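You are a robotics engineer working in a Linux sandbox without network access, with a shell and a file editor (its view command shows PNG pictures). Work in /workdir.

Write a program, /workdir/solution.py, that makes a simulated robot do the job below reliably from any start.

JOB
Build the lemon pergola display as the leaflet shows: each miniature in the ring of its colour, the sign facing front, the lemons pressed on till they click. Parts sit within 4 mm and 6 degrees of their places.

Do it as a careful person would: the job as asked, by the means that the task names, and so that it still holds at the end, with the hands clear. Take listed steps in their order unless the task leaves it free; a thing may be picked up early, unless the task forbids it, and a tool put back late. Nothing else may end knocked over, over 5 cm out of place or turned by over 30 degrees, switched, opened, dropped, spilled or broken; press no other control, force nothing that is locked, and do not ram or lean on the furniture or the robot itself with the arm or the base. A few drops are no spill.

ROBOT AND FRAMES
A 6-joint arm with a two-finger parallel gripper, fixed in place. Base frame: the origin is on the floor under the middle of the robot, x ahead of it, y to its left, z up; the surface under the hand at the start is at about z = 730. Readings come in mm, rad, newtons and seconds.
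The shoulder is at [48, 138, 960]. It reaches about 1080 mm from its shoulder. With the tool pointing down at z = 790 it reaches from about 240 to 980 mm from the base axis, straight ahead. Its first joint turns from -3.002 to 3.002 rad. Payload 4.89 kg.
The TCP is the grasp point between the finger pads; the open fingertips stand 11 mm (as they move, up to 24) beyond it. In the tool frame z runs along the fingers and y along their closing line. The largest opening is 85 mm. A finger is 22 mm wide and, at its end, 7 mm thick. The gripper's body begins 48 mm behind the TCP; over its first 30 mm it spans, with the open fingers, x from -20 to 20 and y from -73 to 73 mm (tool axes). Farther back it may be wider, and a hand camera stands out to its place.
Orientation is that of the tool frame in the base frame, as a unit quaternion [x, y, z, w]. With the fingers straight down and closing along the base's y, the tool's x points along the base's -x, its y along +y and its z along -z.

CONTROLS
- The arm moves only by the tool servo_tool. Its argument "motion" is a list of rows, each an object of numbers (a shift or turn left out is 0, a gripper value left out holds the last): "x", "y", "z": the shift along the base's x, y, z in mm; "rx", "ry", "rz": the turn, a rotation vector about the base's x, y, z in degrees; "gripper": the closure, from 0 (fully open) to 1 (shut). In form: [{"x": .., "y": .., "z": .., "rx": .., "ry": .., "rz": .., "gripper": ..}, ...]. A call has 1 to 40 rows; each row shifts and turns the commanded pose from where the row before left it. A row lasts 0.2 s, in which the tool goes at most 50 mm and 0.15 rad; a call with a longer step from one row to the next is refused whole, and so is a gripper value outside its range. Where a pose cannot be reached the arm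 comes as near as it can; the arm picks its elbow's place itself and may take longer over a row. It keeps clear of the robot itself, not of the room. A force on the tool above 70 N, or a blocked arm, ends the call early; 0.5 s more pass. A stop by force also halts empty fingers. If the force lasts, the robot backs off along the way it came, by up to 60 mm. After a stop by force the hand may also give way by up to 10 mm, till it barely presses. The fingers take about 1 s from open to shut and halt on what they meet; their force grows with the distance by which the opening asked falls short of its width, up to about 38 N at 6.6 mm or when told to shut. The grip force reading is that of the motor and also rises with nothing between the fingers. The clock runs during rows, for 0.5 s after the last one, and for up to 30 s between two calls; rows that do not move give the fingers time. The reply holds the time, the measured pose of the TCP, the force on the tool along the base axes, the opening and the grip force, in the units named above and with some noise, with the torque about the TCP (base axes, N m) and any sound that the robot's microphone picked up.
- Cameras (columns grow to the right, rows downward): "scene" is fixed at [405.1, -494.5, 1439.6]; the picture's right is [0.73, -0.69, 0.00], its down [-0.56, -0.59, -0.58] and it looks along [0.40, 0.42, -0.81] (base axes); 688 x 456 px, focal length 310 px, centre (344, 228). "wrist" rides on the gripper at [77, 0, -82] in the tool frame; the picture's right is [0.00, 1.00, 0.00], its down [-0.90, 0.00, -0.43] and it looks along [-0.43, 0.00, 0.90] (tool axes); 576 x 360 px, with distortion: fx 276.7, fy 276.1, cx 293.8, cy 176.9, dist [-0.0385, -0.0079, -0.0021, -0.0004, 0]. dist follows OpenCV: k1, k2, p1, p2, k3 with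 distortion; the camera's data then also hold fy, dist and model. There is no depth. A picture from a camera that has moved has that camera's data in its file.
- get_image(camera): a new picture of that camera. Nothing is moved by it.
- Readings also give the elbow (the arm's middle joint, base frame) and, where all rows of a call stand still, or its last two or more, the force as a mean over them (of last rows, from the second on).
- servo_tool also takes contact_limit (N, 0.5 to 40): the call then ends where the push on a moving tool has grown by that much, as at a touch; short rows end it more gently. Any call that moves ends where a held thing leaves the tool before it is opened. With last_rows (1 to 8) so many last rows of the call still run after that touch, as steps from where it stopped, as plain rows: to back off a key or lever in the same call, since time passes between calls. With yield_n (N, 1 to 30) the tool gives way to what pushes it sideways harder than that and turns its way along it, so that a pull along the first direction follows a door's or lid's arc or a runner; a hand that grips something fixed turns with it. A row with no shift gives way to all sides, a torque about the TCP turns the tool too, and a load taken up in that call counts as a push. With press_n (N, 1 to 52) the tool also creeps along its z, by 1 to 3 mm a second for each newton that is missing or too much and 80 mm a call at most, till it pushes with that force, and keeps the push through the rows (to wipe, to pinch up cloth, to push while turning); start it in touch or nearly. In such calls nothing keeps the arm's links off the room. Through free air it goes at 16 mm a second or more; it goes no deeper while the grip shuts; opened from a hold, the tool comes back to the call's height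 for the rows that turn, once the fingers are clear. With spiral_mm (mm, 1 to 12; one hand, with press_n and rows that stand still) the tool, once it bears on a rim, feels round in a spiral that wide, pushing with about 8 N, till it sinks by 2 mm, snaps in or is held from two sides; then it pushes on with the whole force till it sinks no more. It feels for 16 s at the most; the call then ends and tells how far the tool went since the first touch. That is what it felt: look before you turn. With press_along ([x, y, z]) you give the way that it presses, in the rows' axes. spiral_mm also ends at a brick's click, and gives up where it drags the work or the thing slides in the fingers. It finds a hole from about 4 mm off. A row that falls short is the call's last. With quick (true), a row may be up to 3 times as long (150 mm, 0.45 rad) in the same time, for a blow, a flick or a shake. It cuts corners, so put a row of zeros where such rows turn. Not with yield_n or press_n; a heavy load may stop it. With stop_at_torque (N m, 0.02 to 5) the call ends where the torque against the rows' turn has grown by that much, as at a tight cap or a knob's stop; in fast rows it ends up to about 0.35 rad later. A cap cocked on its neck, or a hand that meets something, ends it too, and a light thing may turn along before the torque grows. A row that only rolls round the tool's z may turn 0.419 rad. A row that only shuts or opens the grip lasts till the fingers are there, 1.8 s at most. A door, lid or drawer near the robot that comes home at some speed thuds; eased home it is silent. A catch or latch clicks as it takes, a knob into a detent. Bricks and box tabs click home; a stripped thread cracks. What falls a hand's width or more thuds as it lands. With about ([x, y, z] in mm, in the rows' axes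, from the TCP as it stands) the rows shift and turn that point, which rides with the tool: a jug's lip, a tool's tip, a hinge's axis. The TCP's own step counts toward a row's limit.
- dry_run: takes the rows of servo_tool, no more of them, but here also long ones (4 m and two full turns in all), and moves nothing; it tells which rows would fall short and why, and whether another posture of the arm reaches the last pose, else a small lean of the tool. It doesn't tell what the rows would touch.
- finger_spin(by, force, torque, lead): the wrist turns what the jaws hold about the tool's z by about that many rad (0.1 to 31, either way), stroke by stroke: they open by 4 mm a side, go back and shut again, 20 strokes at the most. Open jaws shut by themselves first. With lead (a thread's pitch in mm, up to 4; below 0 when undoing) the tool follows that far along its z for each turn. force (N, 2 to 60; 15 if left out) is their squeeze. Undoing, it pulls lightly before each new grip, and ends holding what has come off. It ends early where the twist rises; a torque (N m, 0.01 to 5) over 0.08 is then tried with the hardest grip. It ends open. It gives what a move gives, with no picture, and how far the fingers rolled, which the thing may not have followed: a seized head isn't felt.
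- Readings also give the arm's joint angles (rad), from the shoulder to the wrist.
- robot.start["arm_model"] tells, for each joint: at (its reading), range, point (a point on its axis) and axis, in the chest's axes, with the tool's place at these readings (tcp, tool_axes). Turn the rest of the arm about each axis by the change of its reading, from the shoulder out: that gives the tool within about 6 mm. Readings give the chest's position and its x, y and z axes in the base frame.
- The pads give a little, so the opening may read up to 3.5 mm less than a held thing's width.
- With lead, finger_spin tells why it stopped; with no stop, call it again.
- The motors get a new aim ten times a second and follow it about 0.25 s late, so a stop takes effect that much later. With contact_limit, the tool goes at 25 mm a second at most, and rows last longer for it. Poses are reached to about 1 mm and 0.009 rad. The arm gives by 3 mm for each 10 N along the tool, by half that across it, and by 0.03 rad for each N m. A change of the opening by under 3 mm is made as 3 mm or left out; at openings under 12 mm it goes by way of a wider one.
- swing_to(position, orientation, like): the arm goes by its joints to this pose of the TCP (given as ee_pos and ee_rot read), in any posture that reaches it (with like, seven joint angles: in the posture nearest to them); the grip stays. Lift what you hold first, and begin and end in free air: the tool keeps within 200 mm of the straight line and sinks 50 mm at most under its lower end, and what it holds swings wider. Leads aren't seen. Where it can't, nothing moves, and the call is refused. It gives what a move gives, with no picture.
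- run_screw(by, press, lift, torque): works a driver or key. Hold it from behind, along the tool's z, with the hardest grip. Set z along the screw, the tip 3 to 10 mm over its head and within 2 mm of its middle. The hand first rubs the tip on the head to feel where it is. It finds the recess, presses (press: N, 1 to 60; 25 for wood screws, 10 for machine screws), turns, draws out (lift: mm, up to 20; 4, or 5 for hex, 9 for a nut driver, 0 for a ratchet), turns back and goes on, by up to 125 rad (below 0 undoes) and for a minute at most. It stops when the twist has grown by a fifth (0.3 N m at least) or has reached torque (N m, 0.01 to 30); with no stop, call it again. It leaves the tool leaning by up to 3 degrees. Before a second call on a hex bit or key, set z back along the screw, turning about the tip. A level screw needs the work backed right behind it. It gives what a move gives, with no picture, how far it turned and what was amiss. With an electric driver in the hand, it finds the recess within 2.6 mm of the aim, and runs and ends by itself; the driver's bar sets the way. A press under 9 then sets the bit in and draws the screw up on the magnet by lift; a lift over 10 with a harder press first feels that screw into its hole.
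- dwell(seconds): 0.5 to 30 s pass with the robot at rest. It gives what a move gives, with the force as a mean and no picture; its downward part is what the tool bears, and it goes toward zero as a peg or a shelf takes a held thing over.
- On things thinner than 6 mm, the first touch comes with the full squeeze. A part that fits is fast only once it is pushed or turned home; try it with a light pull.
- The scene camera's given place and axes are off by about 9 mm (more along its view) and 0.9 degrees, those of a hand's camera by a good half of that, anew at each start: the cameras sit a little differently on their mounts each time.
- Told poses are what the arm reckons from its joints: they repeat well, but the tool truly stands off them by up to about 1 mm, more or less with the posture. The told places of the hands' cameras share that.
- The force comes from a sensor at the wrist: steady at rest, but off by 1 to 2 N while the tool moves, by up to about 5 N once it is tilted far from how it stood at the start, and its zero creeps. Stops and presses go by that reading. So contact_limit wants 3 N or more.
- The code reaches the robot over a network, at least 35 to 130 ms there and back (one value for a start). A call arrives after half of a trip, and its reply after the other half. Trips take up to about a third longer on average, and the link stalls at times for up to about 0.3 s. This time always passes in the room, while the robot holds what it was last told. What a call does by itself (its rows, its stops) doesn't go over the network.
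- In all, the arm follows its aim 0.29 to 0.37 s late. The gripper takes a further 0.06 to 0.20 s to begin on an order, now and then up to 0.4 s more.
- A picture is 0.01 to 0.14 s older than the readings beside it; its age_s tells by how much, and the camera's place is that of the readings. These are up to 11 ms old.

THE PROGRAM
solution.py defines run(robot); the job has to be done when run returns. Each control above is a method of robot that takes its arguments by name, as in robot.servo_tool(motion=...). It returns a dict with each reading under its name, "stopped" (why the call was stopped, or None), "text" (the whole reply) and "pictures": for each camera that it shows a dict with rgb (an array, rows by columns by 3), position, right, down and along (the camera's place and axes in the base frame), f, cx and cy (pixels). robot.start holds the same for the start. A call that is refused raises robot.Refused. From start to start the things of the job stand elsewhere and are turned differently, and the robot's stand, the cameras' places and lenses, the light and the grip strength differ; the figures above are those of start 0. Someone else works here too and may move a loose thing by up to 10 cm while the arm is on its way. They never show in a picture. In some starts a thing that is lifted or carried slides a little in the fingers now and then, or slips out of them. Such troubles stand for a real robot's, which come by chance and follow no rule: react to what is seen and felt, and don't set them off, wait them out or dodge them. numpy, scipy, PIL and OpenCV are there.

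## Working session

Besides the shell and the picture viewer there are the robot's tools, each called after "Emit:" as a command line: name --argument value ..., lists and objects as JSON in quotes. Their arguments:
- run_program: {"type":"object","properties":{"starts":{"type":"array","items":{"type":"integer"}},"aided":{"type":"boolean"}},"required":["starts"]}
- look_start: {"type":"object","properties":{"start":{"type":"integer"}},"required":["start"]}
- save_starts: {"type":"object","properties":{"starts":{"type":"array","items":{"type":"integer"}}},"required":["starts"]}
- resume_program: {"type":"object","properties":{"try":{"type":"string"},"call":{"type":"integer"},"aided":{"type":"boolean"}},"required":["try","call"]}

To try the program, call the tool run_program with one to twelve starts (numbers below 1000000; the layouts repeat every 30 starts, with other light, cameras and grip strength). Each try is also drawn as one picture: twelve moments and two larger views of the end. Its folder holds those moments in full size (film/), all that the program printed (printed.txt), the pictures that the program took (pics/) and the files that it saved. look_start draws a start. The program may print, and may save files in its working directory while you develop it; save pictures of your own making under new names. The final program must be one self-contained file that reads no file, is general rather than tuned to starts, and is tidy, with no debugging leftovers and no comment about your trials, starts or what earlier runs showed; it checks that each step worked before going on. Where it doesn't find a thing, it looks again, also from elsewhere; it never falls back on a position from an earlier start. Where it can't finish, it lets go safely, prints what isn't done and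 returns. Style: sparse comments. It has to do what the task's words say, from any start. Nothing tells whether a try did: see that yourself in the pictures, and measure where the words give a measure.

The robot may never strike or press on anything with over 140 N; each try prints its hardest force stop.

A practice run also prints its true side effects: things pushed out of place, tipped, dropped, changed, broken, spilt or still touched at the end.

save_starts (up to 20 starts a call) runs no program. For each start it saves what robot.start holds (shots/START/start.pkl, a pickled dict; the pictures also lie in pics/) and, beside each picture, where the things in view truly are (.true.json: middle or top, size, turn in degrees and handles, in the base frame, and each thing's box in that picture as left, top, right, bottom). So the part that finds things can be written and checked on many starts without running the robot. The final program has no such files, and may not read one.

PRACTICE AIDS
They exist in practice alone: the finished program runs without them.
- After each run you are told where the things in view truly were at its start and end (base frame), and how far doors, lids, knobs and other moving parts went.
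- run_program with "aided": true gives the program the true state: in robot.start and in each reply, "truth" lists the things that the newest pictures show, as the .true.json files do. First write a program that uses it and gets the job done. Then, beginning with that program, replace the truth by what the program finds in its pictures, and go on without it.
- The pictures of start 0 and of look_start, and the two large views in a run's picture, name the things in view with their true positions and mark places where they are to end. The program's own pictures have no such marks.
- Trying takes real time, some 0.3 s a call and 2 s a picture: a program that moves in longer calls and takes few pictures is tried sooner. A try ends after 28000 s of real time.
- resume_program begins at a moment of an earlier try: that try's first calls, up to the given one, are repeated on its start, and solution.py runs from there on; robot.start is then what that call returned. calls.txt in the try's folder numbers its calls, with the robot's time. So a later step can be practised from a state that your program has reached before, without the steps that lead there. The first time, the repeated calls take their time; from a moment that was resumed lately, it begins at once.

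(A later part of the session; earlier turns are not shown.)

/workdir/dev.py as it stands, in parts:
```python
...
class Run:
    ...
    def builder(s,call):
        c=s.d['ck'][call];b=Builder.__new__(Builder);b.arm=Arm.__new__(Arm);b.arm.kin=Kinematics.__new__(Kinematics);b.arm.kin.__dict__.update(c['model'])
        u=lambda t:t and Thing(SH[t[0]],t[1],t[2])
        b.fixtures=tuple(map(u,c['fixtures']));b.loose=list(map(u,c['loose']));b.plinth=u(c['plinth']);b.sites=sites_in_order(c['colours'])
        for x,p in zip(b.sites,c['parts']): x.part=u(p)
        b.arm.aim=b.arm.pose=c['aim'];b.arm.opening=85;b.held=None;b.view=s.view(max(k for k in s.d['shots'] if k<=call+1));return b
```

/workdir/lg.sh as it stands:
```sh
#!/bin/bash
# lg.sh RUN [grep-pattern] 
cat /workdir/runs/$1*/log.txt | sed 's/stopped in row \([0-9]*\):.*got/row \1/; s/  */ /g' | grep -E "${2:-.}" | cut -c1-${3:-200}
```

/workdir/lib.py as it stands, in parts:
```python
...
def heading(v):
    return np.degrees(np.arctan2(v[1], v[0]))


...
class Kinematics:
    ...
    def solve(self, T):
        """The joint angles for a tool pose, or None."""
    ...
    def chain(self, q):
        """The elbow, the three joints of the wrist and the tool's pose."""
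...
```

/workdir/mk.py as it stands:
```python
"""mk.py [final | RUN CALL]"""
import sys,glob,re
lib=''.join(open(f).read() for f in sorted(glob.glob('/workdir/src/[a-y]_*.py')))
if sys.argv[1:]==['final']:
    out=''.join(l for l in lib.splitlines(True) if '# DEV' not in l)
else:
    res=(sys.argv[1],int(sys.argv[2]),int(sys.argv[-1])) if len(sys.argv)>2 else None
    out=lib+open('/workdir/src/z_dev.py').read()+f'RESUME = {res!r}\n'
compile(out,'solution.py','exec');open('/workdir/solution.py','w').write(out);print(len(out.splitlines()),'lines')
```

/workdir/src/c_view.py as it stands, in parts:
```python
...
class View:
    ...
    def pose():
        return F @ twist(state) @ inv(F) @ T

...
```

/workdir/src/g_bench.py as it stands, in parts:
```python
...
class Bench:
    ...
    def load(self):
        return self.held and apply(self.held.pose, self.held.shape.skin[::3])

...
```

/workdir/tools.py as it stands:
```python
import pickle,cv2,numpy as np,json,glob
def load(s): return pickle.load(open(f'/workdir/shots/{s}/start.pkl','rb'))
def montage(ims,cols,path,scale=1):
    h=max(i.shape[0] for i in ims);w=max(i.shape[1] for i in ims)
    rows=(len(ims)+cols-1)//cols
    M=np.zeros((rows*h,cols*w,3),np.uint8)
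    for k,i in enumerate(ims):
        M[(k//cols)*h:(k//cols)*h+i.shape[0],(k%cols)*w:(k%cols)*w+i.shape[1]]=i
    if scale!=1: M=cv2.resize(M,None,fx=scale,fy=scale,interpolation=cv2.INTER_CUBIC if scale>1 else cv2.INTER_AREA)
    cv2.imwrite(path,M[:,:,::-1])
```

Emit:
resume_program --try "013_start2" --call 226

```text
start 2: the program ran to its end; ended at 579 s after 110 calls; force stops 0; side effects: none; picture: runs/014_start2/film.png
truly, at the start (base frame, mm): tiled pergola plinth middle [692.0, -116.0, 744.0], turned -89.0 degrees; chestnut post middle [820.0, 324.0, 831.0], turned -90.0 degrees; chestnut post middle [820.0, 256.0, 831.0], turned -90.0 degrees; chestnut post middle [820.0, 188.0, 831.0], turned -90.0 degrees; chestnut post middle [820.0, 120.0, 831.0], turned -90.0 degrees; notched beam middle [901.0, -457.0, 744.0], turned -117.0 degrees; notched beam middle [803.0, -415.0, 754.0], turned -90.0 degrees; pergola rafter middle [662.0, -299.0, 754.0], turned -90.0 degrees; pergola rafter middle [662.0, -349.0, 754.0], turned -90.0 degrees; pergola rafter middle [662.0, -399.0, 754.0], turned -90.0 degrees; pergola rafter middle [661.0, -449.0, 754.0], turned -90.0 degrees; lemon display miniature middle [725.0, 165.0, 789.0], turned -77.0 degrees; melon display miniature middle [725.0, 336.0, 789.0], turned -110.0 degrees; pistachio display miniature middle [725.0, 108.0, 789.0], turned -66.0 degrees; aniseed display miniature middle [738.0, 222.0, 789.0], turned -157.0 degrees; berry display miniature middle [725.0, 279.0, 789.0], turned -99.0 degrees
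truly, at the end (base frame, mm): tiled pergola plinth middle [692.0, -116.0, 744.0], turned -89.0 degrees; chestnut post middle [644.0, -94.0, 765.0], turned -1.0 degrees; chestnut post middle [745.0, -5.0, 829.0], turned -119.0 degrees; chestnut post middle [639.0, -228.0, 829.0], turned -134.0 degrees; chestnut post middle [635.0, -7.0, 829.0], turned -104.0 degrees; notched beam middle [901.0, -457.0, 744.0], turned -117.0 degrees; notched beam middle [803.0, -415.0, 754.0], turned -90.0 degrees; pergola rafter middle [662.0, -299.0, 754.0], turned -90.0 degrees; pergola rafter middle [662.0, -349.0, 754.0], turned -90.0 degrees; pergola rafter middle [662.0, -399.0, 754.0], turned -90.0 degrees; pergola rafter middle [661.0, -449.0, 754.0], turned -90.0 degrees; lemon display miniature middle [696.0, -30.0, 801.0], turned -90.0 degrees; melon display miniature middle [695.0, -74.0, 801.0], turned -80.0 degrees; pistachio display miniature middle [697.0, -116.0, 801.0], turned -110.0 degrees; aniseed display miniature middle [698.0, -158.0, 801.0], turned 159.0 degrees; berry display miniature middle [698.0, -202.0, 801.0], turned -150.0 degrees
calls 336 cpu 54
```

```bash
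cd /workdir && ./lg.sh 014 | grep -v -E "creep|track|checkpoint|hover" | cut -c1-170
```

```text
 229 393.0 SOUND heard: thud
 232 396.2 inspect post [818.3 321.5 828.8] [-1.3 -2.2 -2.8] tilt 2.06 merit 0.02
 232 396.2 TROUBLE the post is not where it was
 250 416.6 surveyed 12 13
 254 440.4 inspect post [820.1 187.9 831.4] [-0.1 -0.1 -0.0] tilt 0.06 merit 0.77
 254 440.4 plan 0.12 tilts 0.06 0.00 open 28 [-0.0 0.0 145.8]
 259 450.4 shut 13.50 [0.2 -0.8 0.1] [0.3 0.2 1.4]
 262 458.8 in hand firm [-0.0 0.0 0.0] [-0.0 -0.0 0.0] merit 0.72
 262 458.8 in hand slid [-0.7 0.0 0.7] [0.0 0.2 0.0] merit 0.74
 269 469.6 lowered high 0.94 [0.2 -0.1] [0.4 -0.8 0.2] [0.1 0.0 0.0]
 274 476.1 measure post [0.2 -0.3 0.9] 0.11 merit 0.76
 278 484.6 inspect post [820.2 256.0 831.4] [0.1 -0.0 -0.4] tilt 0.03 merit 0.80
 278 484.6 plan 0.31 tilts 0.03 0.00 open 28 [-0.0 0.0 145.8]
 284 501.0 shut 13.50 [0.5 -0.5 0.4] [0.1 -0.1 0.9]
 287 507.7 in hand firm [0.0 0.0 0.0] [-0.0 0.0 0.0] merit 0.73
 287 507.7 in hand slid [-0.1 0.1 1.6] [0.0 -0.2 0.0] merit 0.80
 294 518.5 lowered high 1.74 [0.6 -0.5] [0.4 -0.9 0.2] [0.1 0.0 0.0]
 295 520.0 pushed high 1.74 [1.0 -0.3] [0.4 -0.8 0.8] [0.1 0.1 0.0]
 300 526.9 measure post [-0.1 -0.4 0.8] 0.05 merit 0.81
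 300 526.9 TROUBLE no post is to be seen
 318 545.0 surveyed 10 11
 318 545.0 TROUBLE no post is to be seen
 336 578.9 surveyed 10 11
 336 578.9 TROUBLE no post is to be seen
```

```bash
cd /workdir && python3 mk.py
```

```text
1793 lines
```

Emit:
run_program --starts '[9]'

```text
start 9: the program ran to its end; ended at 852 s after 463 calls; force stops 0; side effects: none; picture: runs/015_start9/film.png
truly, at the start (base frame, mm): tiled pergola plinth middle [683.0, -33.0, 744.0], turned -13.0 degrees; chestnut post middle [809.0, 371.0, 831.0], turned -89.0 degrees; chestnut post middle [810.0, 303.0, 831.0], turned -89.0 degrees; chestnut post middle [811.0, 235.0, 831.0], turned -89.0 degrees; chestnut post middle [812.0, 167.0, 831.0], turned -89.0 degrees; notched beam middle [898.0, -309.0, 738.0], turned 89.0 degrees; notched beam middle [795.0, -379.0, 754.0], turned -93.0 degrees; pergola rafter middle [658.0, -257.0, 754.0], turned -93.0 degrees; pergola rafter middle [623.0, -301.0, 754.0], turned -96.0 degrees; pergola rafter middle [653.0, -357.0, 754.0], turned -93.0 degrees; pergola rafter middle [651.0, -407.0, 754.0], turned -93.0 degrees; lemon display miniature middle [716.0, 210.0, 789.0], turned -76.0 degrees; melon display miniature middle [713.0, 381.0, 789.0], turned -109.0 degrees; pistachio display miniature middle [717.0, 153.0, 789.0], turned -65.0 degrees; aniseed display miniature middle [715.0, 267.0, 789.0], turned -87.0 degrees; berry display miniature middle [714.0, 324.0, 789.0], turned -98.0 degrees
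truly, at the end (base frame, mm): tiled pergola plinth middle [683.0, -33.0, 744.0], turned -13.0 degrees; chestnut post middle [777.0, -112.0, 829.0], turned -118.0 degrees; chestnut post middle [563.0, -61.0, 829.0], turned -132.0 degrees; chestnut post middle [802.0, -6.0, 829.0], turned -118.0 degrees; chestnut post middle [589.0, 46.0, 829.0], turned -88.0 degrees; notched beam middle [696.0, 21.0, 901.0], turned 166.0 degrees; notched beam middle [670.0, -86.0, 901.0], turned -13.0 degrees; pergola rafter middle [613.0, -16.0, 905.0], turned 167.0 degrees; pergola rafter middle [660.0, -28.0, 905.0], turned 167.0 degrees; pergola rafter middle [707.0, -38.0, 905.0], turned 166.0 degrees; pergola rafter middle [651.0, -407.0, 754.0], turned -93.0 degrees; lemon display miniature middle [600.0, -9.0, 801.0], turned -104.0 degrees; melon display miniature middle [641.0, -18.0, 801.0], turned -138.0 degrees; pistachio display miniature middle [683.0, -29.0, 801.0], turned -78.0 degrees; aniseed display miniature middle [725.0, -39.0, 801.0], turned -116.0 degrees; berry display miniature middle [768.0, -48.0, 801.0], turned -126.0 degrees
calls 463 cpu 80
```

```bash
cd /workdir; ./lg.sh 015 | grep -v -E "creep|track|checkpoint|hover|shut|firm|slid" | cut -c1-150
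```

```text
 29 35.7 settled [-2.7 0.6 3.1] [682.5 -33.1 757.6] -13.46 20 [yellow orange green blue red]
 33 62.6 inspect yellow miniature [716.2 210.2 788.9] [0.2 -0.2 0.6] tilt 0.34 merit 0.58
 33 62.6 plan 0.26 tilts 0.34 0.00 open 32 [-0.0 0.0 105.7]
 48 89.4 lowered high 5.21 [-0.1 -0.5] [1.0 0.1 1.0] [0.0 0.1 0.0]
 49 91.0 pushed high 3.41 [0.6 -0.3] [0.0 0.4 -0.4] [0.0 0.0 0.0]
 50 93.4 STOP None [-1.8 0.5 27.4]
 50 93.4 pushed hard high -4.68 [1.5 -0.7] [-1.8 0.5 27.4] [0.1 0.1 0.0]
 52 97.7 STOP None [0.9 0.0 -0.2]
 55 100.0 measure yellow miniature [0.2 0.1 -0.1] 0.05 merit 0.59
 59 106.7 inspect orange miniature [713.3 381.1 788.3] [-0.2 -0.5 -0.3] tilt 0.14 merit 0.50
 59 106.7 plan 0.22 tilts 0.14 0.00 open 32 [-0.0 0.0 105.7]
 71 132.0 lowered high -0.52 [-0.7 -0.4] [0.3 -0.4 -0.3] [0.1 0.0 0.0]
 76 138.8 measure orange miniature [-1.3 -0.4 0.1] 0.27 merit 0.64
 80 142.8 inspect green miniature [716.8 153.5 789.5] [-0.2 0.3 0.6] tilt 0.12 merit 0.61
 80 142.8 plan 0.15 tilts 0.12 0.00 open 32 [-0.0 0.0 105.7]
 95 170.0 lowered high 0.92 [0.1 0.1] [0.7 -0.1 0.4] [0.0 0.1 0.0]
 100 176.3 measure green miniature [-0.2 -0.6 0.4] 0.24 merit 0.63
 104 184.5 inspect blue miniature [714.8 267.4 789.3] [-0.4 0.2 0.8] tilt 0.16 merit 0.58
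 104 184.5 plan 0.28 tilts 0.16 0.00 open 32 [-0.0 0.0 105.7]
 119 213.4 lowered high 0.32 [0.7 -0.8] [0.8 0.0 0.1] [0.0 0.1 0.0]
 124 219.7 measure blue miniature [-0.1 -0.9 -0.0] 0.25 merit 0.66
 128 228.3 inspect red miniature [713.8 324.3 789.4] [-0.2 0.1 -0.3] tilt 0.15 merit 0.35
 128 228.3 plan 0.28 tilts 0.15 0.00 open 32 [-0.0 0.0 105.7]
 143 257.3 lowered high 0.48 [0.3 -0.2] [0.9 0.4 -0.2] [-0.0 0.2 0.0]
 148 263.6 measure red miniature [0.1 -0.4 -0.0] 0.36 merit 0.63
 152 272.0 inspect sign [647.3 -478.2 757.1] [-1.0 -1.5 0.0] tilt 2.17 merit 0.84
 152 272.0 plan 5.95 tilts 15.05 15.00 open 19 [-6.4 0.0 58.8]
 167 302.6 lowered high -0.40 [-0.2 0.1] [1.1 -0.6 1.3] [0.1 0.2 0.0]
 172 309.0 measure sign [-0.7 0.2 -0.6] 1.76 merit 0.90
 176 316.8 inspect post [809.6 302.7 831.3] [-0.2 0.0 0.8] tilt 0.08 merit 0.79
 176 316.8 plan 0.05 tilts 0.08 0.00 open 28 [-0.0 0.0 145.8]
 188 342.4 lowered high 0.93 [0.0 0.2] [1.2 -0.3 0.1] [0.1 0.2 0.0]
 193 349.2 measure post [-0.1 0.5 0.8] 0.28 merit 0.79
 197 357.8 inspect post [808.6 370.7 831.5] [-0.1 -0.0 0.3] tilt 0.19 merit 0.80
 197 357.8 plan 0.24 tilts 0.19 0.00 open 28 [-0.0 0.0 145.8]
 210 388.5 lowered high 0.80 [0.2 -0.1] [1.4 -0.6 0.9] [0.1 0.2 0.0]
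 215 395.6 measure post [0.5 0.3 0.9] 0.22 merit 0.77
 219 401.9 inspect post [812.0 166.8 831.6] [0.1 0.3 0.5] tilt 0.22 merit 0.80
 219 401.9 plan 0.07 tilts 0.22 0.00 open 28 [-0.0 0.0 145.8]
 234 429.6 lowered high 1.10 [0.9 0.3] [1.1 -0.4 0.7] [0.1 0.2 0.0]
 239 436.4 measure post [0.4 0.4 1.1] 0.31 merit 0.83
 243 443.7 inspect post [810.3 234.1 831.3] [-0.6 -0.4 0.1] tilt 0.14 merit 0.75
 243 443.7 plan 0.06 tilts 0.14 0.00 open 28 [-0.0 0.0 145.8]
 257 469.4 lowered high 2.23 [0.6 0.3] [1.1 -0.2 0.4] [0.0 0.2 0.0]
 258 470.8 pushed high 2.23 [0.7 0.3] [1.2 -0.4 0.9] [0.1 0.2 0.0]
 259 473.1 pushed hard high -6.46 [2.4 -0.1] [0.0 0.8 21.2] [0.1 0.2 0.0]
 264 480.3 measure post [-0.4 -0.1 0.6] 0.20 merit 0.76
 267 489.1 STOP stopped in row 9: the arm was blocked (forearm on something outside); the commanded pose is now the measured one [2.2 -1.7 0.4]
 267 489.1 TROUBLE the arm was stopped on its way (stopped in row 9: the arm was blocked (forearm on something outside); the commanded pose is now the
 285 508.2 surveyed 10 10
 289 526.8 inspect beam [794.2 -378.5 753.9] [-0.5 -0.1 1.3] tilt 0.31 merit 0.75
 289 526.8 plan 0.29 tilts 0.31 0.00 open 30 [0.0 -0.0 19.1]
 291 531.2 STOP stopped in row 2: the arm was blocked (forearm on something outside); the commanded pose is now the measured one [2.1 -1.2 0.1]
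 291 531.2 TROUBLE the arm was stopped on its way (stopped in row 2: the arm was blocked (forearm on something outside); the commanded pose is now the
 309 551.8 surveyed 10 10
 313 572.0 inspect beam [794.5 -378.6 753.5] [0.0 -0.1 0.5] tilt 0.30 merit 0.75
 313 572.0 plan 0.17 tilts 0.30 0.00 open 30 [0.0 -0.0 19.1]
 326 599.1 lowered high 0.91 [0.2 -0.6] [0.8 -0.2 0.6] [0.0 0.1 0.0]
 331 605.5 measure beam [0.5 0.0 0.7] 1.64 merit 0.80
 335 613.1 inspect beam [897.9 -309.1 737.4] [0.0 -0.1 -0.0] tilt 0.51 merit 0.72
 335 613.1 plan 0.28 tilts 0.51 0.00 open 30 [0.0 -0.0 19.1]
 350 644.2 lowered high 0.69 [0.7 0.5] [0.7 -0.5 1.1] [0.1 0.1 0.0]
 355 650.5 measure beam [0.4 0.4 0.4] 1.67 merit 0.83
 359 657.4 inspect rafter [657.6 -256.6 753.9] [-0.4 0.1 0.9] tilt 0.12 merit 0.74
 359 657.4 plan 0.45 tilts 0.12 0.00 open 24 [12.0 -0.0 19.2]
 373 686.6 lowered high 2.16 [0.5 -0.5] [0.7 -0.7 1.0] [0.1 0.1 0.0]
 378 693.0 measure rafter [0.9 0.2 1.5] 0.93 merit 0.87
 382 700.3 inspect rafter [622.9 -300.2 753.9] [0.2 -0.1 0.2] tilt 0.46 merit 0.75
 382 700.3 plan 0.45 tilts 0.46 0.00 open 24 [12.0 -0.0 19.2]
 395 727.3 lowered high 1.87 [0.8 0.1] [0.8 -1.0 1.4] [0.2 0.1 0.0]
 400 733.4 measure rafter [0.9 0.5 1.7] 1.40 merit 0.84
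 404 740.7 inspect rafter [653.2 -356.6 753.6] [0.3 -0.0 0.1] tilt 0.39 merit 0.76
 404 740.7 plan 0.46 tilts 0.39 0.00 open 24 [12.0 -0.0 19.2]
 417 767.8 lowered high 3.49 [0.3 -1.0] [1.1 -1.3 0.7] [0.2 0.2 0.0]
 426 778.6 lowered high 3.17 [-0.1 -0.1] [0.7 -1.2 1.2] [0.2 0.1 -0.0]
 433 787.3 lowered high 3.15 [0.2 -0.4] [0.6 -0.8 1.1] [0.1 0.1 0.0]
 434 789.8 pushed hard high -5.34 [1.9 -0.0] [-0.2 -1.0 23.8] [0.2 0.2 -0.0]
 439 797.0 measure rafter [1.4 1.0 1.7] 1.02 merit 0.84
 442 805.5 STOP stopped in row 12: the arm was blocked (forearm on something outside); the commanded pose is now the measured one [0.1 -1.4 0.5]
 442 805.5 TROUBLE the arm was stopped on its way (stopped in row 12: the arm was blocked (forearm on something outside); the commanded pose is now th
 460 831.2 surveyed 5 5
 463 851.8 STOP stopped in row 16: the arm was blocked; the commanded pose is now the measured one [0.5 -1.1 0.6]
 463 851.8 TROUBLE the arm was stopped on its way (stopped in row 16: the arm was blocked; the commanded pose is now the measured one)
```

```bash
cd /workdir && sed -n '265,268p;289,292p;440,443p;461,464p' runs/015_start9/calls.txt; ls runs/015_start9/film; cat > t12.py <<'EOF'
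from dev import *
r=Run('015')
b=r.builder(264)
print('table',b.fixtures[0].pose[:3,3],'leaflet',b.fixtures[1].pose[:3,3],heading(b.fixtures[1].pose[:,0]))
k=b.arm.kin
for c in sorted(r.d['shots']):
    if 262<c<270 or 286<c<295 or 309<c<318 or 438<c<445 or c>458:
        T=r.d['shots'][c][1];q=k.solve(T)
        print(c,T[:3,3].round(),'z',T[:3,2].round(2),'q',q,[p.round() for p in k.chain(q)[:4]] if q is not None else None)
EOF
python3 t12.py
```

```text
265 485.2 s servo_tool
266 485.3 s get_image
267 489.1 s servo_tool
268 492.6 s servo_tool
289 526.9 s get_image
290 529.4 s servo_tool
291 531.2 s servo_tool
292 534.6 s servo_tool
440 801.1 s servo_tool
441 801.2 s get_image
442 805.5 s servo_tool
443 812.5 s servo_tool
461 846.7 s servo_tool
462 846.9 s get_image
463 851.8 s servo_tool
00_0s.png
01_25s.png
02_87s.png
03_112s.png
04_145s.png
05_206s.png
06_257s.png
07_365s.png
08_459s.png
09_581s.png
10_794s.png
11_852s.png
table [499.08 -42.84 729.67] leaflet [ 954.09 -116.8   729.65] -82.85503268285447
264 [806.  24. 920.] z [ 0.   -0.43 -0.9 ] q [-0.01  0.72  1.23  1.95  2.01  1.56] [array([ 339.,   -2., 1281.]), array([ 704.,   -5., 1138.]), array([ 705.,  128., 1138.]), array([ 805.,  128., 1139.])]
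266 [ 771. -361.  852.] z [ 0.37 -0.21 -0.91] q [-0.66  0.74  1.51  2.68  1.51 -0.13] [array([ 286., -174., 1275.]), array([ 529., -361., 1030.]), array([ 610., -254., 1030.]), array([ 682., -310., 1071.])]
269 [ 646. -198.  976.] z [-0.1  0.  -1. ] q [-0.53  0.38  1.53  1.82  1.62 -0.52] [array([ 195.,  -79., 1355.]), array([ 515., -264., 1225.]), array([ 583., -148., 1225.]), array([ 669., -198., 1217.])]
287 [ 771. -361.  851.] z [ 0.37 -0.21 -0.91] q [-0.66  0.74  1.51  2.69  1.52 -0.12] [array([ 287., -175., 1274.]), array([ 529., -360., 1028.]), array([ 610., -254., 1028.]), array([ 682., -309., 1070.])]
289 [ 747. -399.  840.] z [ 0.61  0.35 -0.71] q [-0.92  0.82  1.44  2.39  0.8  -1.41] [array([ 249., -247., 1249.]), array([ 432., -487.,  999.]), array([ 539., -405.,  999.]), array([ 599., -484., 1012.])]
293 [ 644. -288.  962.] z [-0.32 -0.   -0.95] q [-0.6   0.58  1.24  1.55  1.75 -0.57] [array([ 252., -131., 1316.]), array([ 566., -344., 1218.]), array([ 641., -233., 1218.]), array([ 721., -288., 1191.])]
311 [ 765. -376.  851.] z [ 0.42  0.01 -0.91] q [-0.75  0.75  1.46  2.53  1.27 -0.7 ] [array([ 271., -197., 1272.]), array([ 502., -411., 1038.]), array([ 593., -313., 1038.]), array([ 662., -377., 1070.])]
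313 [ 800. -282.  827.] z [ 0.61 -0.35 -0.71] q [-0.54  0.83  1.7   3.31  1.56 -0.01] [array([ 329., -160., 1248.]), array([ 522., -276.,  927.]), array([ 591., -160.,  927.]), array([ 652., -197.,  998.])]
316 [ 792. -379.  837.] z [ 0.  0. -1.] q [-0.64  0.94  0.97  1.91  1.57  0.98] [array([ 336., -206., 1210.]), array([ 632., -427., 1079.]), array([ 712., -320., 1079.]), array([ 792., -380., 1079.])]
439 [737. -40. 996.] z [-0.42 -0.   -0.91] q [-0.22  0.74  0.88  1.19  1.67  2.95] [array([ 339.,  -63., 1274.]), array([ 721., -150., 1257.]), array([ 751.,  -19., 1257.]), array([ 840.,  -39., 1215.])]
441 [ 667. -383.  851.] z [-0.21 -0.37 -0.91] q [-0.61  0.72  1.43  2.19  2.01  1.48] [array([ 290., -160., 1280.]), array([ 560., -347., 1066.]), array([ 636., -237., 1066.]), array([ 718., -294., 1070.])]
444 [ 652. -244.  967.] z [-0.23 -0.   -0.97] q [-0.55  0.51  1.35  1.65  1.7  -0.54] [array([ 235., -108., 1332.]), array([ 555., -306., 1222.]), array([ 626., -192., 1222.]), array([ 709., -243., 1202.])]
460 [632. 186. 967.] z [-0.23  0.   -0.97] q [0.08 0.42 1.47 1.66 1.55 0.08] [array([ 232.,   14., 1349.]), array([ 603.,   44., 1225.]), array([ 592.,  177., 1225.]), array([ 689.,  185., 1202.])]
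462 [ 653. -378.  852.] z [ 0.   -0.42 -0.91] q [-0.64  0.63  1.67  2.57  1.91  0.88] [array([ 259., -150., 1304.]), array([ 494., -326., 1045.]), array([ 575., -219., 1045.]), array([ 652., -276., 1072.])]
```

View /workdir/runs/015_start9/film.png

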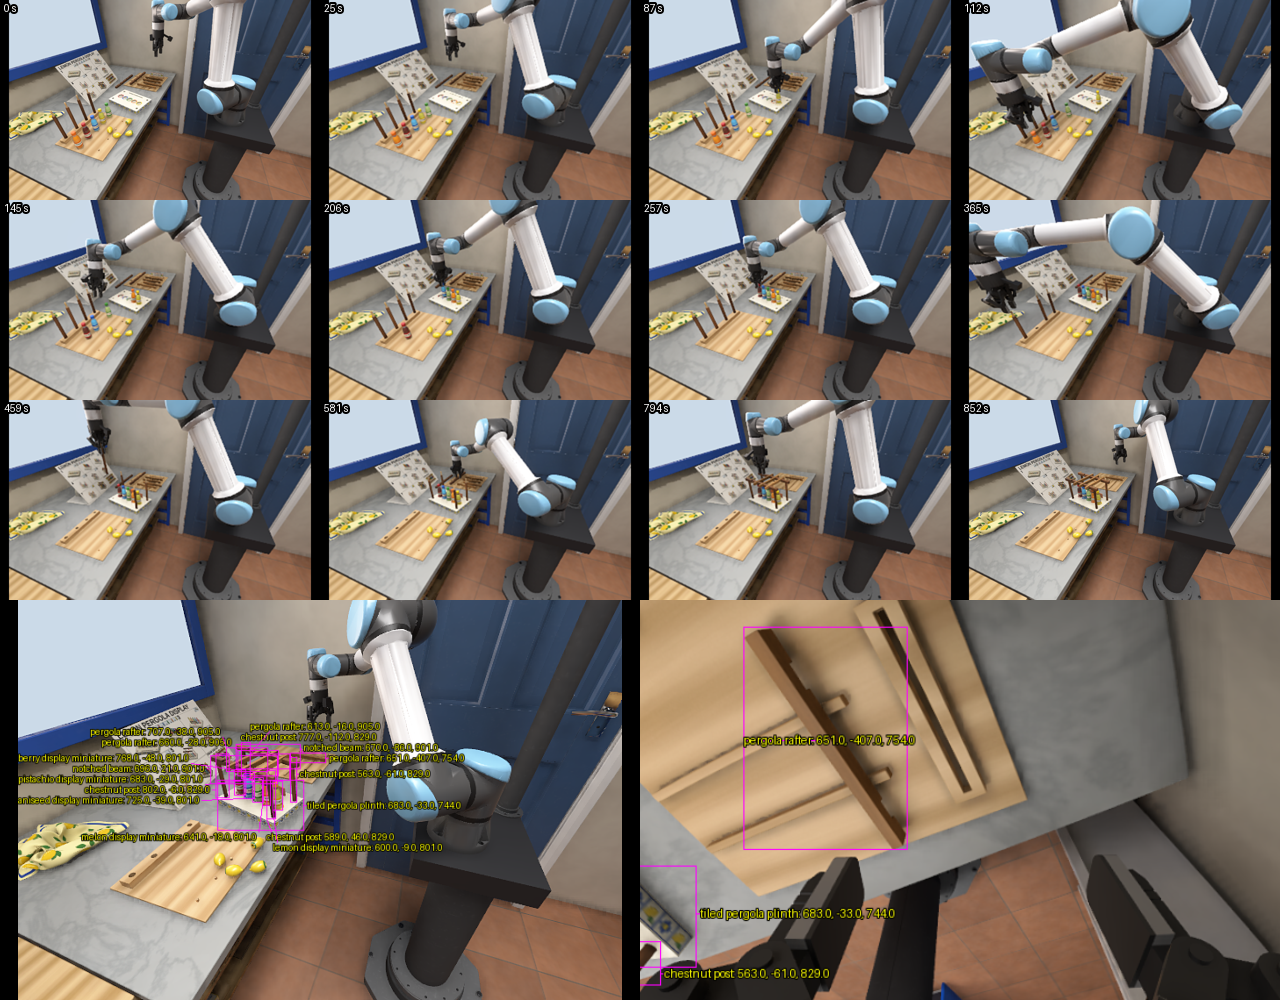

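```bash
cd /workdir && python3 - <<'EOF'
from dev import *
for s in range(10):
    st=load(s);p=st['pictures']['scene'];print(s,np.round(p['position']),np.round(p['along'],2),st['ee_pos'])
ims=[cv2.imread(f'runs/015_start9/film/{n}.png')[...,::-1] for n in ('00_0s','11_852s')]
f=sorted(glob.glob('runs/015_start9/pics/*'));print(f[-4:], ims[0].shape)
montage(ims,2,'tmp/a.png')
EOF
```

```text
0 [ 405. -494. 1440.] [ 0.4   0.42 -0.81] [532.4, 174.5, 1066.5]
1 [  55.  640. 1444.] [ 0.42 -0.8  -0.43] [603.4, -115.6, 1077.7]
2 [ 407.  642. 1283.] [ 0.54 -0.65 -0.54] [587.7, -131.8, 1018.2]
3 [  54.  641. 1442.] [ 0.32 -0.68 -0.66] [430.9, -353.7, 1022.4]
4 [ 226.  639. 1286.] [ 0.46 -0.83 -0.32] [523.7, 155.7, 1069.6]
5 [  58.  644. 1281.] [ 0.59 -0.45 -0.68] [435.4, 403.9, 999.5]
6 [ 225.  643. 1441.] [ 0.37 -0.57 -0.73] [496.0, -139.0, 1010.7]
7 [ 225.  494. 1440.] [ 0.41 -0.47 -0.78] [304.3, -310.9, 992.0]
8 [ 228.  644. 1282.] [ 0.61 -0.5  -0.62] [420.3, -362.8, 1037.1]
9 [ 224.  640. 1283.] [ 0.27 -0.78 -0.56] [550.3, -261.6, 1023.8]
['runs/015_start9/pics/508_wrist.json', 'runs/015_start9/pics/508_wrist.png', 'runs/015_start9/pics/511_wrist.json', 'runs/015_start9/pics/511_wrist.png'] (400, 640, 3)
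```

View /workdir/tmp/a.png

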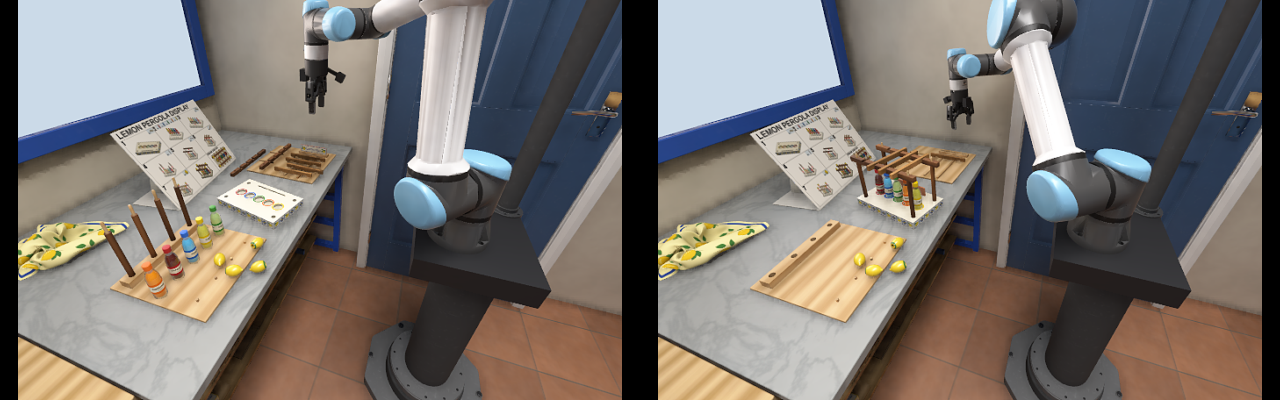

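```bash
cd /workdir && wc -l src/*.py && cat src/a_base.py src/b_shapes.py
```

```text
  151 src/a_base.py
  191 src/b_shapes.py
  243 src/c_view.py
  263 src/d_find.py
  158 src/e_arm.py
  114 src/f_plan.py
  210 src/g_bench.py
  389 src/h_build.py
   73 src/z_dev.py
 1792 total
"""Builds the lemon pergola display: miniatures, sign, posts, beams, rafters, lemons.

Parts are found by fitting their outlines to the hand camera's pictures. Lengths are in mm,
angles in degrees unless they are joint angles, and poses are 4 x 4 matrices.
"""
import copy
from functools import cached_property, lru_cache
from itertools import product

import cv2
import numpy as np
from scipy import ndimage
from scipy.interpolate import PchipInterpolator
from scipy.optimize import least_squares, linear_sum_assignment
from scipy.spatial.transform import Rotation

X, Y, Z = np.eye(3)
inv, norm = np.linalg.inv, np.linalg.norm


class Trouble(Exception):
    """A step did not work out."""


# ---------------------------------------------------------------- geometry

def shift(x=0.0, y=0.0, z=0.0):
    T = np.eye(4)
    T[:3, 3] = x, y, z
    return T


def twist(v):
    T = shift(*v[:3])
    T[:3, :3] = cv2.Rodrigues(np.array(v[3:6], float))[0]
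    return T


def turn(axis, degrees):
    return twist(np.r_[0, 0, 0, np.radians(degrees) * np.asarray(axis)])


def rotvec(T):
    return Rotation.from_matrix(T[:3, :3]).as_rotvec()


def placed(T, point):
    T = T.copy()
    T[:3, 3] = point
    return T


def apply(T, points):
    return np.asarray(points, float) @ T[:3, :3].T + T[:3, 3]


def unit(v):
    return v / np.maximum(norm(v, axis=-1, keepdims=True), 1e-9)


def heading(v):
    return np.degrees(np.arctan2(v[1], v[0]))


def angle(a, b):
    return np.degrees(np.arccos(np.clip(unit(a) @ unit(b), -1, 1)))


def swing(a, b):
    """The smallest turn that takes direction a to b."""
    return turn(unit(np.cross(a, b)), angle(a, b))


def downward(yaw=0.0, pitch=0.0):
    """The tool pointing down, its camera looking towards yaw, its fingers pitched that way."""
    return turn(Z, yaw) @ turn(Y, 180 - pitch)


def box(x0, x1, y0, y1, z0, z1):
    return shift((x0 + x1) / 2, (y0 + y1) / 2, (z0 + z1) / 2), np.abs([x1 - x0, y1 - y0, z1 - z0]) / 2


def moved(T, boxes):
    return [(T @ B, half) for B, half in boxes]


def local(boxes, points):
    frames = np.array([B for B, _ in boxes])
    return (points[None] - frames[:, None, :3, 3]) @ frames[:, :3, :3], np.array([h for _, h in boxes])[:, None]


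def distance_table(boxes, points):
    inside, half = local(boxes, points)
    out = np.abs(inside) - half
    return norm(np.maximum(out, 0), axis=2) + np.minimum(out.max(2), 0)


def distances(boxes, points):
    """Signed distance of each point from the nearest box."""
    return distance_table(boxes, points).min(0) if boxes else np.full(len(points), np.inf)


def boxes_near(boxes, centre, radius):
    return [b for b, d in zip(boxes, distance_table(boxes, centre[None])) if d < radius] if boxes else []


def gap(boxes, points, horizon=40.0):
    """The least distance between a cloud of points and the boxes, up to the horizon."""
    centre = points.mean(0)
    near = boxes_near(boxes, centre, norm(points - centre, axis=1).max() + horizon)
    return min(horizon, distances(near, points).min())


def hidden(boxes, points, eye, grow=0.0):
    """Which points a box hides from the eye."""
    if not boxes:
        return np.zeros(len(points), bool)
    inside, half = local(boxes, np.vstack([points, eye]))
    start, ray = inside[:, :-1], inside[:, -1:] - inside[:, :-1] + 1e-9
    a, b = (-half - grow - start) / ray, (half + grow - start) / ray
    return (np.maximum(np.minimum(a, b).max(2), 0) < np.minimum(np.maximum(a, b).min(2), 1)).any(0)


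def skin(boxes, step):
    """Points all over the faces of the boxes."""
    clouds = []
    for B, half in boxes:
        grid = np.stack(np.meshgrid(*[np.linspace(-h, h, int(2 * h / step) + 2) for h in half]), -1).reshape(-1, 3)
        clouds.append(apply(B, grid[(np.abs(grid) > half - 1e-6).any(1)]))
    return np.vstack(clouds)


def line(a, b, step=5.0):
    a, b = np.array(a, float), np.array(b, float)
    n = max(2, int(norm(b - a) / step))
    return a + np.linspace(0, 1, n + 2)[1:-1, None] * (b - a), np.tile(unit(b - a), (n, 1))


def circle(x, y, z, r, n):
    a = np.arange(n) * 2 * np.pi / n
    return np.c_[x + r * np.cos(a), y + r * np.sin(a), z + 0 * a], np.c_[-np.sin(a), np.cos(a), 0 * a]


def loop(corners, step=5.0):
    return [line(a, b, step) for a, b in zip(corners, corners[1:] + corners[:1])]


def joined(edges):
    return np.vstack([e[0] for e in edges]), np.vstack([e[1] for e in edges])


# ---------------------------------------------------------------- the kit

class Shape:
    """What all shapes have; the parts of the kit get the rest from describe."""

    def __init__(self, name, boxes, points):
        self.name, self.boxes, self.skin = name, boxes, points
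        self.size, self.middle = np.ptp(points, axis=0), (points.min(0) + points.max(0)) / 2

    def describe(self, marks, likely, wobble, flips=()):
        """marks: colours and points that show them; likely: the least merit of a true find;
        wobble: the doubt in a rough guess at its turn; flips: turns that leave it looking much the same."""
        self.marks, self.likely, self.wobble, self.flips = marks, likely, wobble, flips


class Block(Shape):
    """A shape with flat faces: boxes for its body, and its edges as points with tangents."""

    def __init__(self, name, boxes, edges):
        super().__init__(name, boxes, skin(boxes, max(7, boxes[0][1].max() / 20)))
        self.points, self.tangents = joined(edges)

    def outline(self, eye):
        seen = ~hidden(self.boxes, self.points, eye, -0.05)
        return self.points[seen], self.tangents[seen]


class Turned(Shape):
    """A shape that is round about its z: its profile as (z, radius), the stretches of it
    that have a clear outline, the spacing of points on that, and its rims."""

    def __init__(self, name, profile, flanks, pitch, rims, boxes):
        self.flanks, self.pitch = np.concatenate([np.arange(a, b, pitch / 12) for a, b in flanks]), pitch
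        self.z, self.r = np.array(profile, float).T
        self.rims = joined([circle(0, 0, z, r, n) for z, r, n in rims])
        levels = np.linspace(0, self.z[-1], int(self.z[-1] / 6) + 2)
        super().__init__(name, boxes, np.vstack([circle(0, 0, z, self.radius(z), 12)[0] for z in levels]))

    def radius(self, z):
        return np.interp(z, self.z, self.r, left=0, right=0)

    def outline(self, eye):
        z = self.flanks
        r, slope = self.radius(z), self.radius(z + 0.5) - self.radius(z - 0.5)
        cosine = (r - slope * (z - eye[2])) / max(norm(eye[:2]), 0.1)
        z, r, slope, cosine = (v[np.abs(cosine) < 1] for v in (z, r, slope, cosine))
        spaced = np.diff(np.floor((z + np.abs(np.diff(r * cosine, prepend=0)).cumsum()) / self.pitch), prepend=-1) > 0
        z, r, slope, cosine = (np.tile(v[spaced], 2) for v in (z, r, slope, cosine))
        a = np.arctan2(eye[1], eye[0]) + np.arccos(cosine) * np.repeat([1, -1], len(z) // 2)
        flank = np.c_[r * np.cos(a), r * np.sin(a), z]
        along = unit(np.cross(np.c_[np.cos(a), np.sin(a), -slope], eye - flank))
        points, tangents = joined([(flank, along), self.rims])
        ray = points[:, None] + np.geomspace(1, 90, 20)[:, None] * unit(eye - points)[:, None]
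        seen = (np.hypot(ray[..., 0], ray[..., 1]) > self.radius(ray[..., 2]) - 0.15).all(1)
        return points[seen], tangents[seen]


def curve(profile):
    z, r = np.array(profile, float).T
    fine = np.linspace(z[0], z[-1], 90)
    return np.c_[fine, PchipInterpolator(z, r)(fine)]


def notched_bar(name, length, width, height, notches, gap, depth, side, extra=()):
    """A bar along x with notches in its top (side 1) or its bottom (side -1)."""
    x, y, top = length / 2, width / 2, side * height / 2
    floor = top - side * depth
    cuts = [-x] + [n + s * gap / 2 for n in notches for s in (-1, 1)] + [x]
    boxes = [box(-x, x, -y, y, -top, floor)]
    edges = loop([(-x, -y, -top), (x, -y, -top), (x, y, -top), (-x, y, -top)]) + list(extra)
    for a, b in zip(cuts[::2], cuts[1::2]):
        boxes.append(box(a, b, -y, y, -top, top))
        edges += loop([(a, -y, top), (b, -y, top), (b, y, top), (a, y, top)], 4)
    edges += [line((e, -y, z), (e, y, z), 2) for e in (-x, x) for z in (-top, top)]
    for s in (-y, y):
        edges += [line((e, s, -top), (e, s, top), 4) for e in (-x, x)]
        for a, b in zip(cuts[1:-1:2], cuts[2::2]):
            edges += [line((a, s, top), (a, s, floor)), line((a, s, floor), (b, s, floor)),
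                      line((b, s, floor), (b, s, top))]
    return Block(name, boxes, edges)


PLINTH_HEIGHT, TRAY_HEIGHT = 28.0, 8.0
RINGS = [(x, 5.0) for x in (-86, -43, 0, 43, 86)]
HOLES = [(x, y) for y in (-55.0, 55.0) for x in (-110.0, 110.0)]
NOTCHES = (-72.0, -24.0, 24.0, 72.0)
SLOT_Y = -60.0

# The plinth's frame lies in the middle of its top; its front is towards -y.
PLINTH = Block("plinth", [box(-130, 130, -80, 80, -PLINTH_HEIGHT, 0)],
               loop([(-130.1, -80.1, 0), (130.1, -80.1, 0), (130.1, 80.1, 0), (-130.1, 80.1, 0)], 9)
               + loop([(-65.7, -63, 0), (65.7, -63, 0), (65.7, -57, 0), (-65.7, -57, 0)], 7)
               + [circle(x, y, 0, 20.6, 24) for x, y in RINGS] + [circle(x, y, 0, 7.15, 16) for x, y in HOLES])
BEAM = notched_bar("beam", 269.6, 15.6, 15.6, NOTCHES, 11.0, 6.0, 1,
                   [circle(x, 0, z, 4.1, 10) for x in (-110, 110) for z in (-7.8, 7.8)])
RAFTER = notched_bar("rafter", 169.6, 9.7, 15.6, (-55, 55), 17.0, 6.0, -1)
# The sign stands on its frame's origin; its face is towards -y.
SIGN = Block("sign", [box(-65, 65, -2.6, 2.6, 0, 42)],
             [line((-65, y, z), (65, y, z), 5) for y in (-2.6, 2.6) for z in (0, 42)]
             + [line((x, y, 0), (x, y, 42), 3) for x in (-65, 65) for y in (-2.6, 2.6)]
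             + [line((x, -2, z), (x, 2, z), 0.6) for x in (-65, 65) for z in (0, 42)])
BOTTLE = Turned("miniature",
                [(0, 14.9), (15.9, 14.9), (16, 15.2), (49, 15.2), (49.1, 14.9), (60, 14.5), (68, 13), (76, 9.7),
                 (81, 7.6), (88.4, 7.5), (88.5, 8.85), (102, 8.85)],
                [(18, 48), (90, 101)], 2.5,
                [(0.5, 14.7, 28), (16, 15.2, 28), (22.5, 15.2, 28), (42.5, 15.2, 28), (49, 15.2, 28), (88.5, 8.85, 20), (102, 8.85, 24)],
                [box(-14, 14, -14, 14, 0, 74), box(-8.8, 8.8, -8.8, 8.8, 74, 102)])
POST = Turned("post", [(0, 6.75), (156, 6.75), (156.1, 3.7), (184, 3.7), (186, 2.2)],
              [(3, 154), (159, 183)], 4.0,
              [(0, 6.75, 20), (156, 6.75, 24), (186, 2.2, 8)],
              [box(-6.7, 6.7, -6.7, 6.7, 0, 156), box(-3.7, 3.7, -3.7, 3.7, 156, 186)])
# A lemon's frame lies in the mouth of its socket.
LEMON = Turned("lemon",
               curve([(0, 7.7), (3, 10), (8, 12.5), (14, 14.3), (20, 14.9), (26, 14), (32, 11.2), (37, 7.3), (40, 3.5),
                      (41, 2.7), (43.3, 2.2), (44.2, 0.8)]),
               [(1, 43)], 2.0, [(0, 7.7, 24), (3, 10, 28), (0, 4, 12)],
               [box(-13.5, 13.5, -13.5, 13.5, 5, 33), box(-7, 7, -7, 7, 0, 42)])

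BOTTLE.describe([(None, circle(0, 0, 96, 5, 8)[0])], 0.35, (0.004, 0.004, 0))
POST.describe([("dark", line((0, 0, 30), (0, 0, 150))[0])], 0.4, (0.06, 0.06, 0))
LEMON.describe([("yellow", np.vstack([circle(0, 0, z, r, 8)[0] for z, r in ((12, 10), (20, 12), (28, 10), (35, 5))])),
                ("green", circle(0, 0, 1, 5, 8)[0])], 0.4, (0.08, 0.08, 0), [turn(Y, 180)])
SIGN.describe([(tint, line((-50, y, z), (50, y, z))[0]) for tint, y, z in
               (("clay", 0, 42), ("clay", 2.6, 28), ("pale", -2.6, 28))], 0.3, (0.03, 0.02, 0.02), [turn(Z, 180)])
BEAM.describe([("brown", line(-130 * X, 130 * X)[0])], 0.35, (0.15, 0.05, 0.04), [turn(X, a) for a in (90, 180, 270)])
RAFTER.describe([("oak", line(-80 * X, 80 * X)[0])], 0.42, (0.1, 0.07, 0.05), [turn(X, 180)])


def lid(x0, x1, y0, y1, z, step):
    return loop([(x0, y0, z), (x1, y0, z), (x1, y1, z), (x0, y1, z)], step)


def tray(name, width, depth, fittings):
    """A board on the table, with fittings given as (x0, x1, y0, y1, top)."""
    solids = [(-width / 2, width / 2, -depth / 2, depth / 2, TRAY_HEIGHT)] + fittings
    return Block(name, [box(*s[:4], 0, s[4]) for s in solids], [edge for s in solids for edge in lid(*s, 14)])


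PEGS = [(x, -91.0) for x in (-102, -34, 34, 102)]
HOLDER = shift(105.5, -55.5, TRAY_HEIGHT) @ turn(Z, -90)
RACK_TRAY = tray("tray with the rack", 280, 280, [(-124, 124, 84, 116, 28)]
                 + [(x - 3, x + 3, y - 3, y + 3, 17) for x, y in PEGS])
RAIL_TRAY = tray("tray with the rails", 290, 310,
                 [(-135, 55, y - 4, y + 4, 16) for y in (-25.5, -86)] + [(x - 4, x + 4, 72, 150, 16) for x in (-48, 48)]
                 + [(93, 102, -129, 17, 18), (109, 118, -129, 17, 18)])
# The table's frame lies in the middle of its front edge; walls stand to its right and behind it.
TABLE = Block("table", [box(0, 780, -600, 600, -60, 0)], lid(0, 780, -600, 600, 0, 30))
ROOM = [box(-900, 900, -800, -595, -800, 1200), box(740, 900, -800, 1400, -800, 1200), box(0, 780, 600, 1400, -60, 60)]
SLANT = shift(z=5) @ turn(X, -30)
LEAFLET = Block("leaflet", moved(SLANT, [box(-210, 210, 0, 10, 0, 305)]) + [box(-210, 210, 10, 170, 0, 10)],
                [line(*apply(SLANT, ends), 12) for ends in ([(-210, 0, 0), (210, 0, 0)], [(-210, 0, 0), (-210, 0, 200)],
                                                            [(210, 0, 0), (210, 0, 200)])])


# ---------------------------------------------------------------- the hand

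CAMERA_AT = np.array([77.0, 0.0, -82.0])


def fingertip(opening):
    """How far the fingertips stand beyond the TCP."""
    return np.sqrt(56.8 ** 2 - (opening / 2 - 5.4) ** 2) - 32.0


@lru_cache(maxsize=None)
def hand_boxes(opening):
    """The fingers' pads and links, then the body and its camera, in the tool frame."""
    def link(a, b, half_x, half_y):
        a, b = np.r_[0, a], np.r_[0, b]
        return shift(*(a + b) / 2) @ swing(Z, b - a), np.array([half_x, half_y, norm(b - a) / 2 + 2])

    y, tip = opening / 2, fingertip(opening)
    bend = np.arcsin(37.1 / 56.8) - np.arcsin((y - 5.4) / 56.8) - 0.13
    knuckle = (30.6 + 31.8 * np.cos(bend), -83.4 + 31.8 * np.sin(bend))
    outer, inner = (y + 25.2, tip - 51.4), (y + 7.3, tip - 44.9)
    finger = [box(-11, 11, y, y + 7, tip - 38, tip), box(-8, 8, y + 5, y + 13, tip - 45, tip - 17),
              link((y + 12, tip - 38), outer, 13.5, 7), link(outer, knuckle, 13.5, 7),
              link(inner, (12.7, -76.9), 19.5, 6.5), link(knuckle, (30.6, -83.4), 12, 7)]
    body = [box(-20, 20, -25, 25, -78, -48), box(-36, 36, -38, 38, -190, -72), box(-58, -30, -18, 18, -145, -100),
            box(30, 85, -8, 8, -130, -100),
            (shift(*CAMERA_AT) @ turn(Y, -25.5) @ shift(z=-17), np.array([18.0, 18.0, 18.0]))]
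    return finger + moved(turn(Z, 180), finger) + body


@lru_cache(maxsize=None)
def hand_skin(opening):
    """Clouds of points on the pads, the links and the body, each with the room that it needs."""
    boxes = hand_boxes(opening)
    return [(skin([boxes[0], boxes[6]], 6), 0), (skin(boxes[1:6] + boxes[7:12], 11), 1.5), (skin(boxes[12:], 16), 6)]
```

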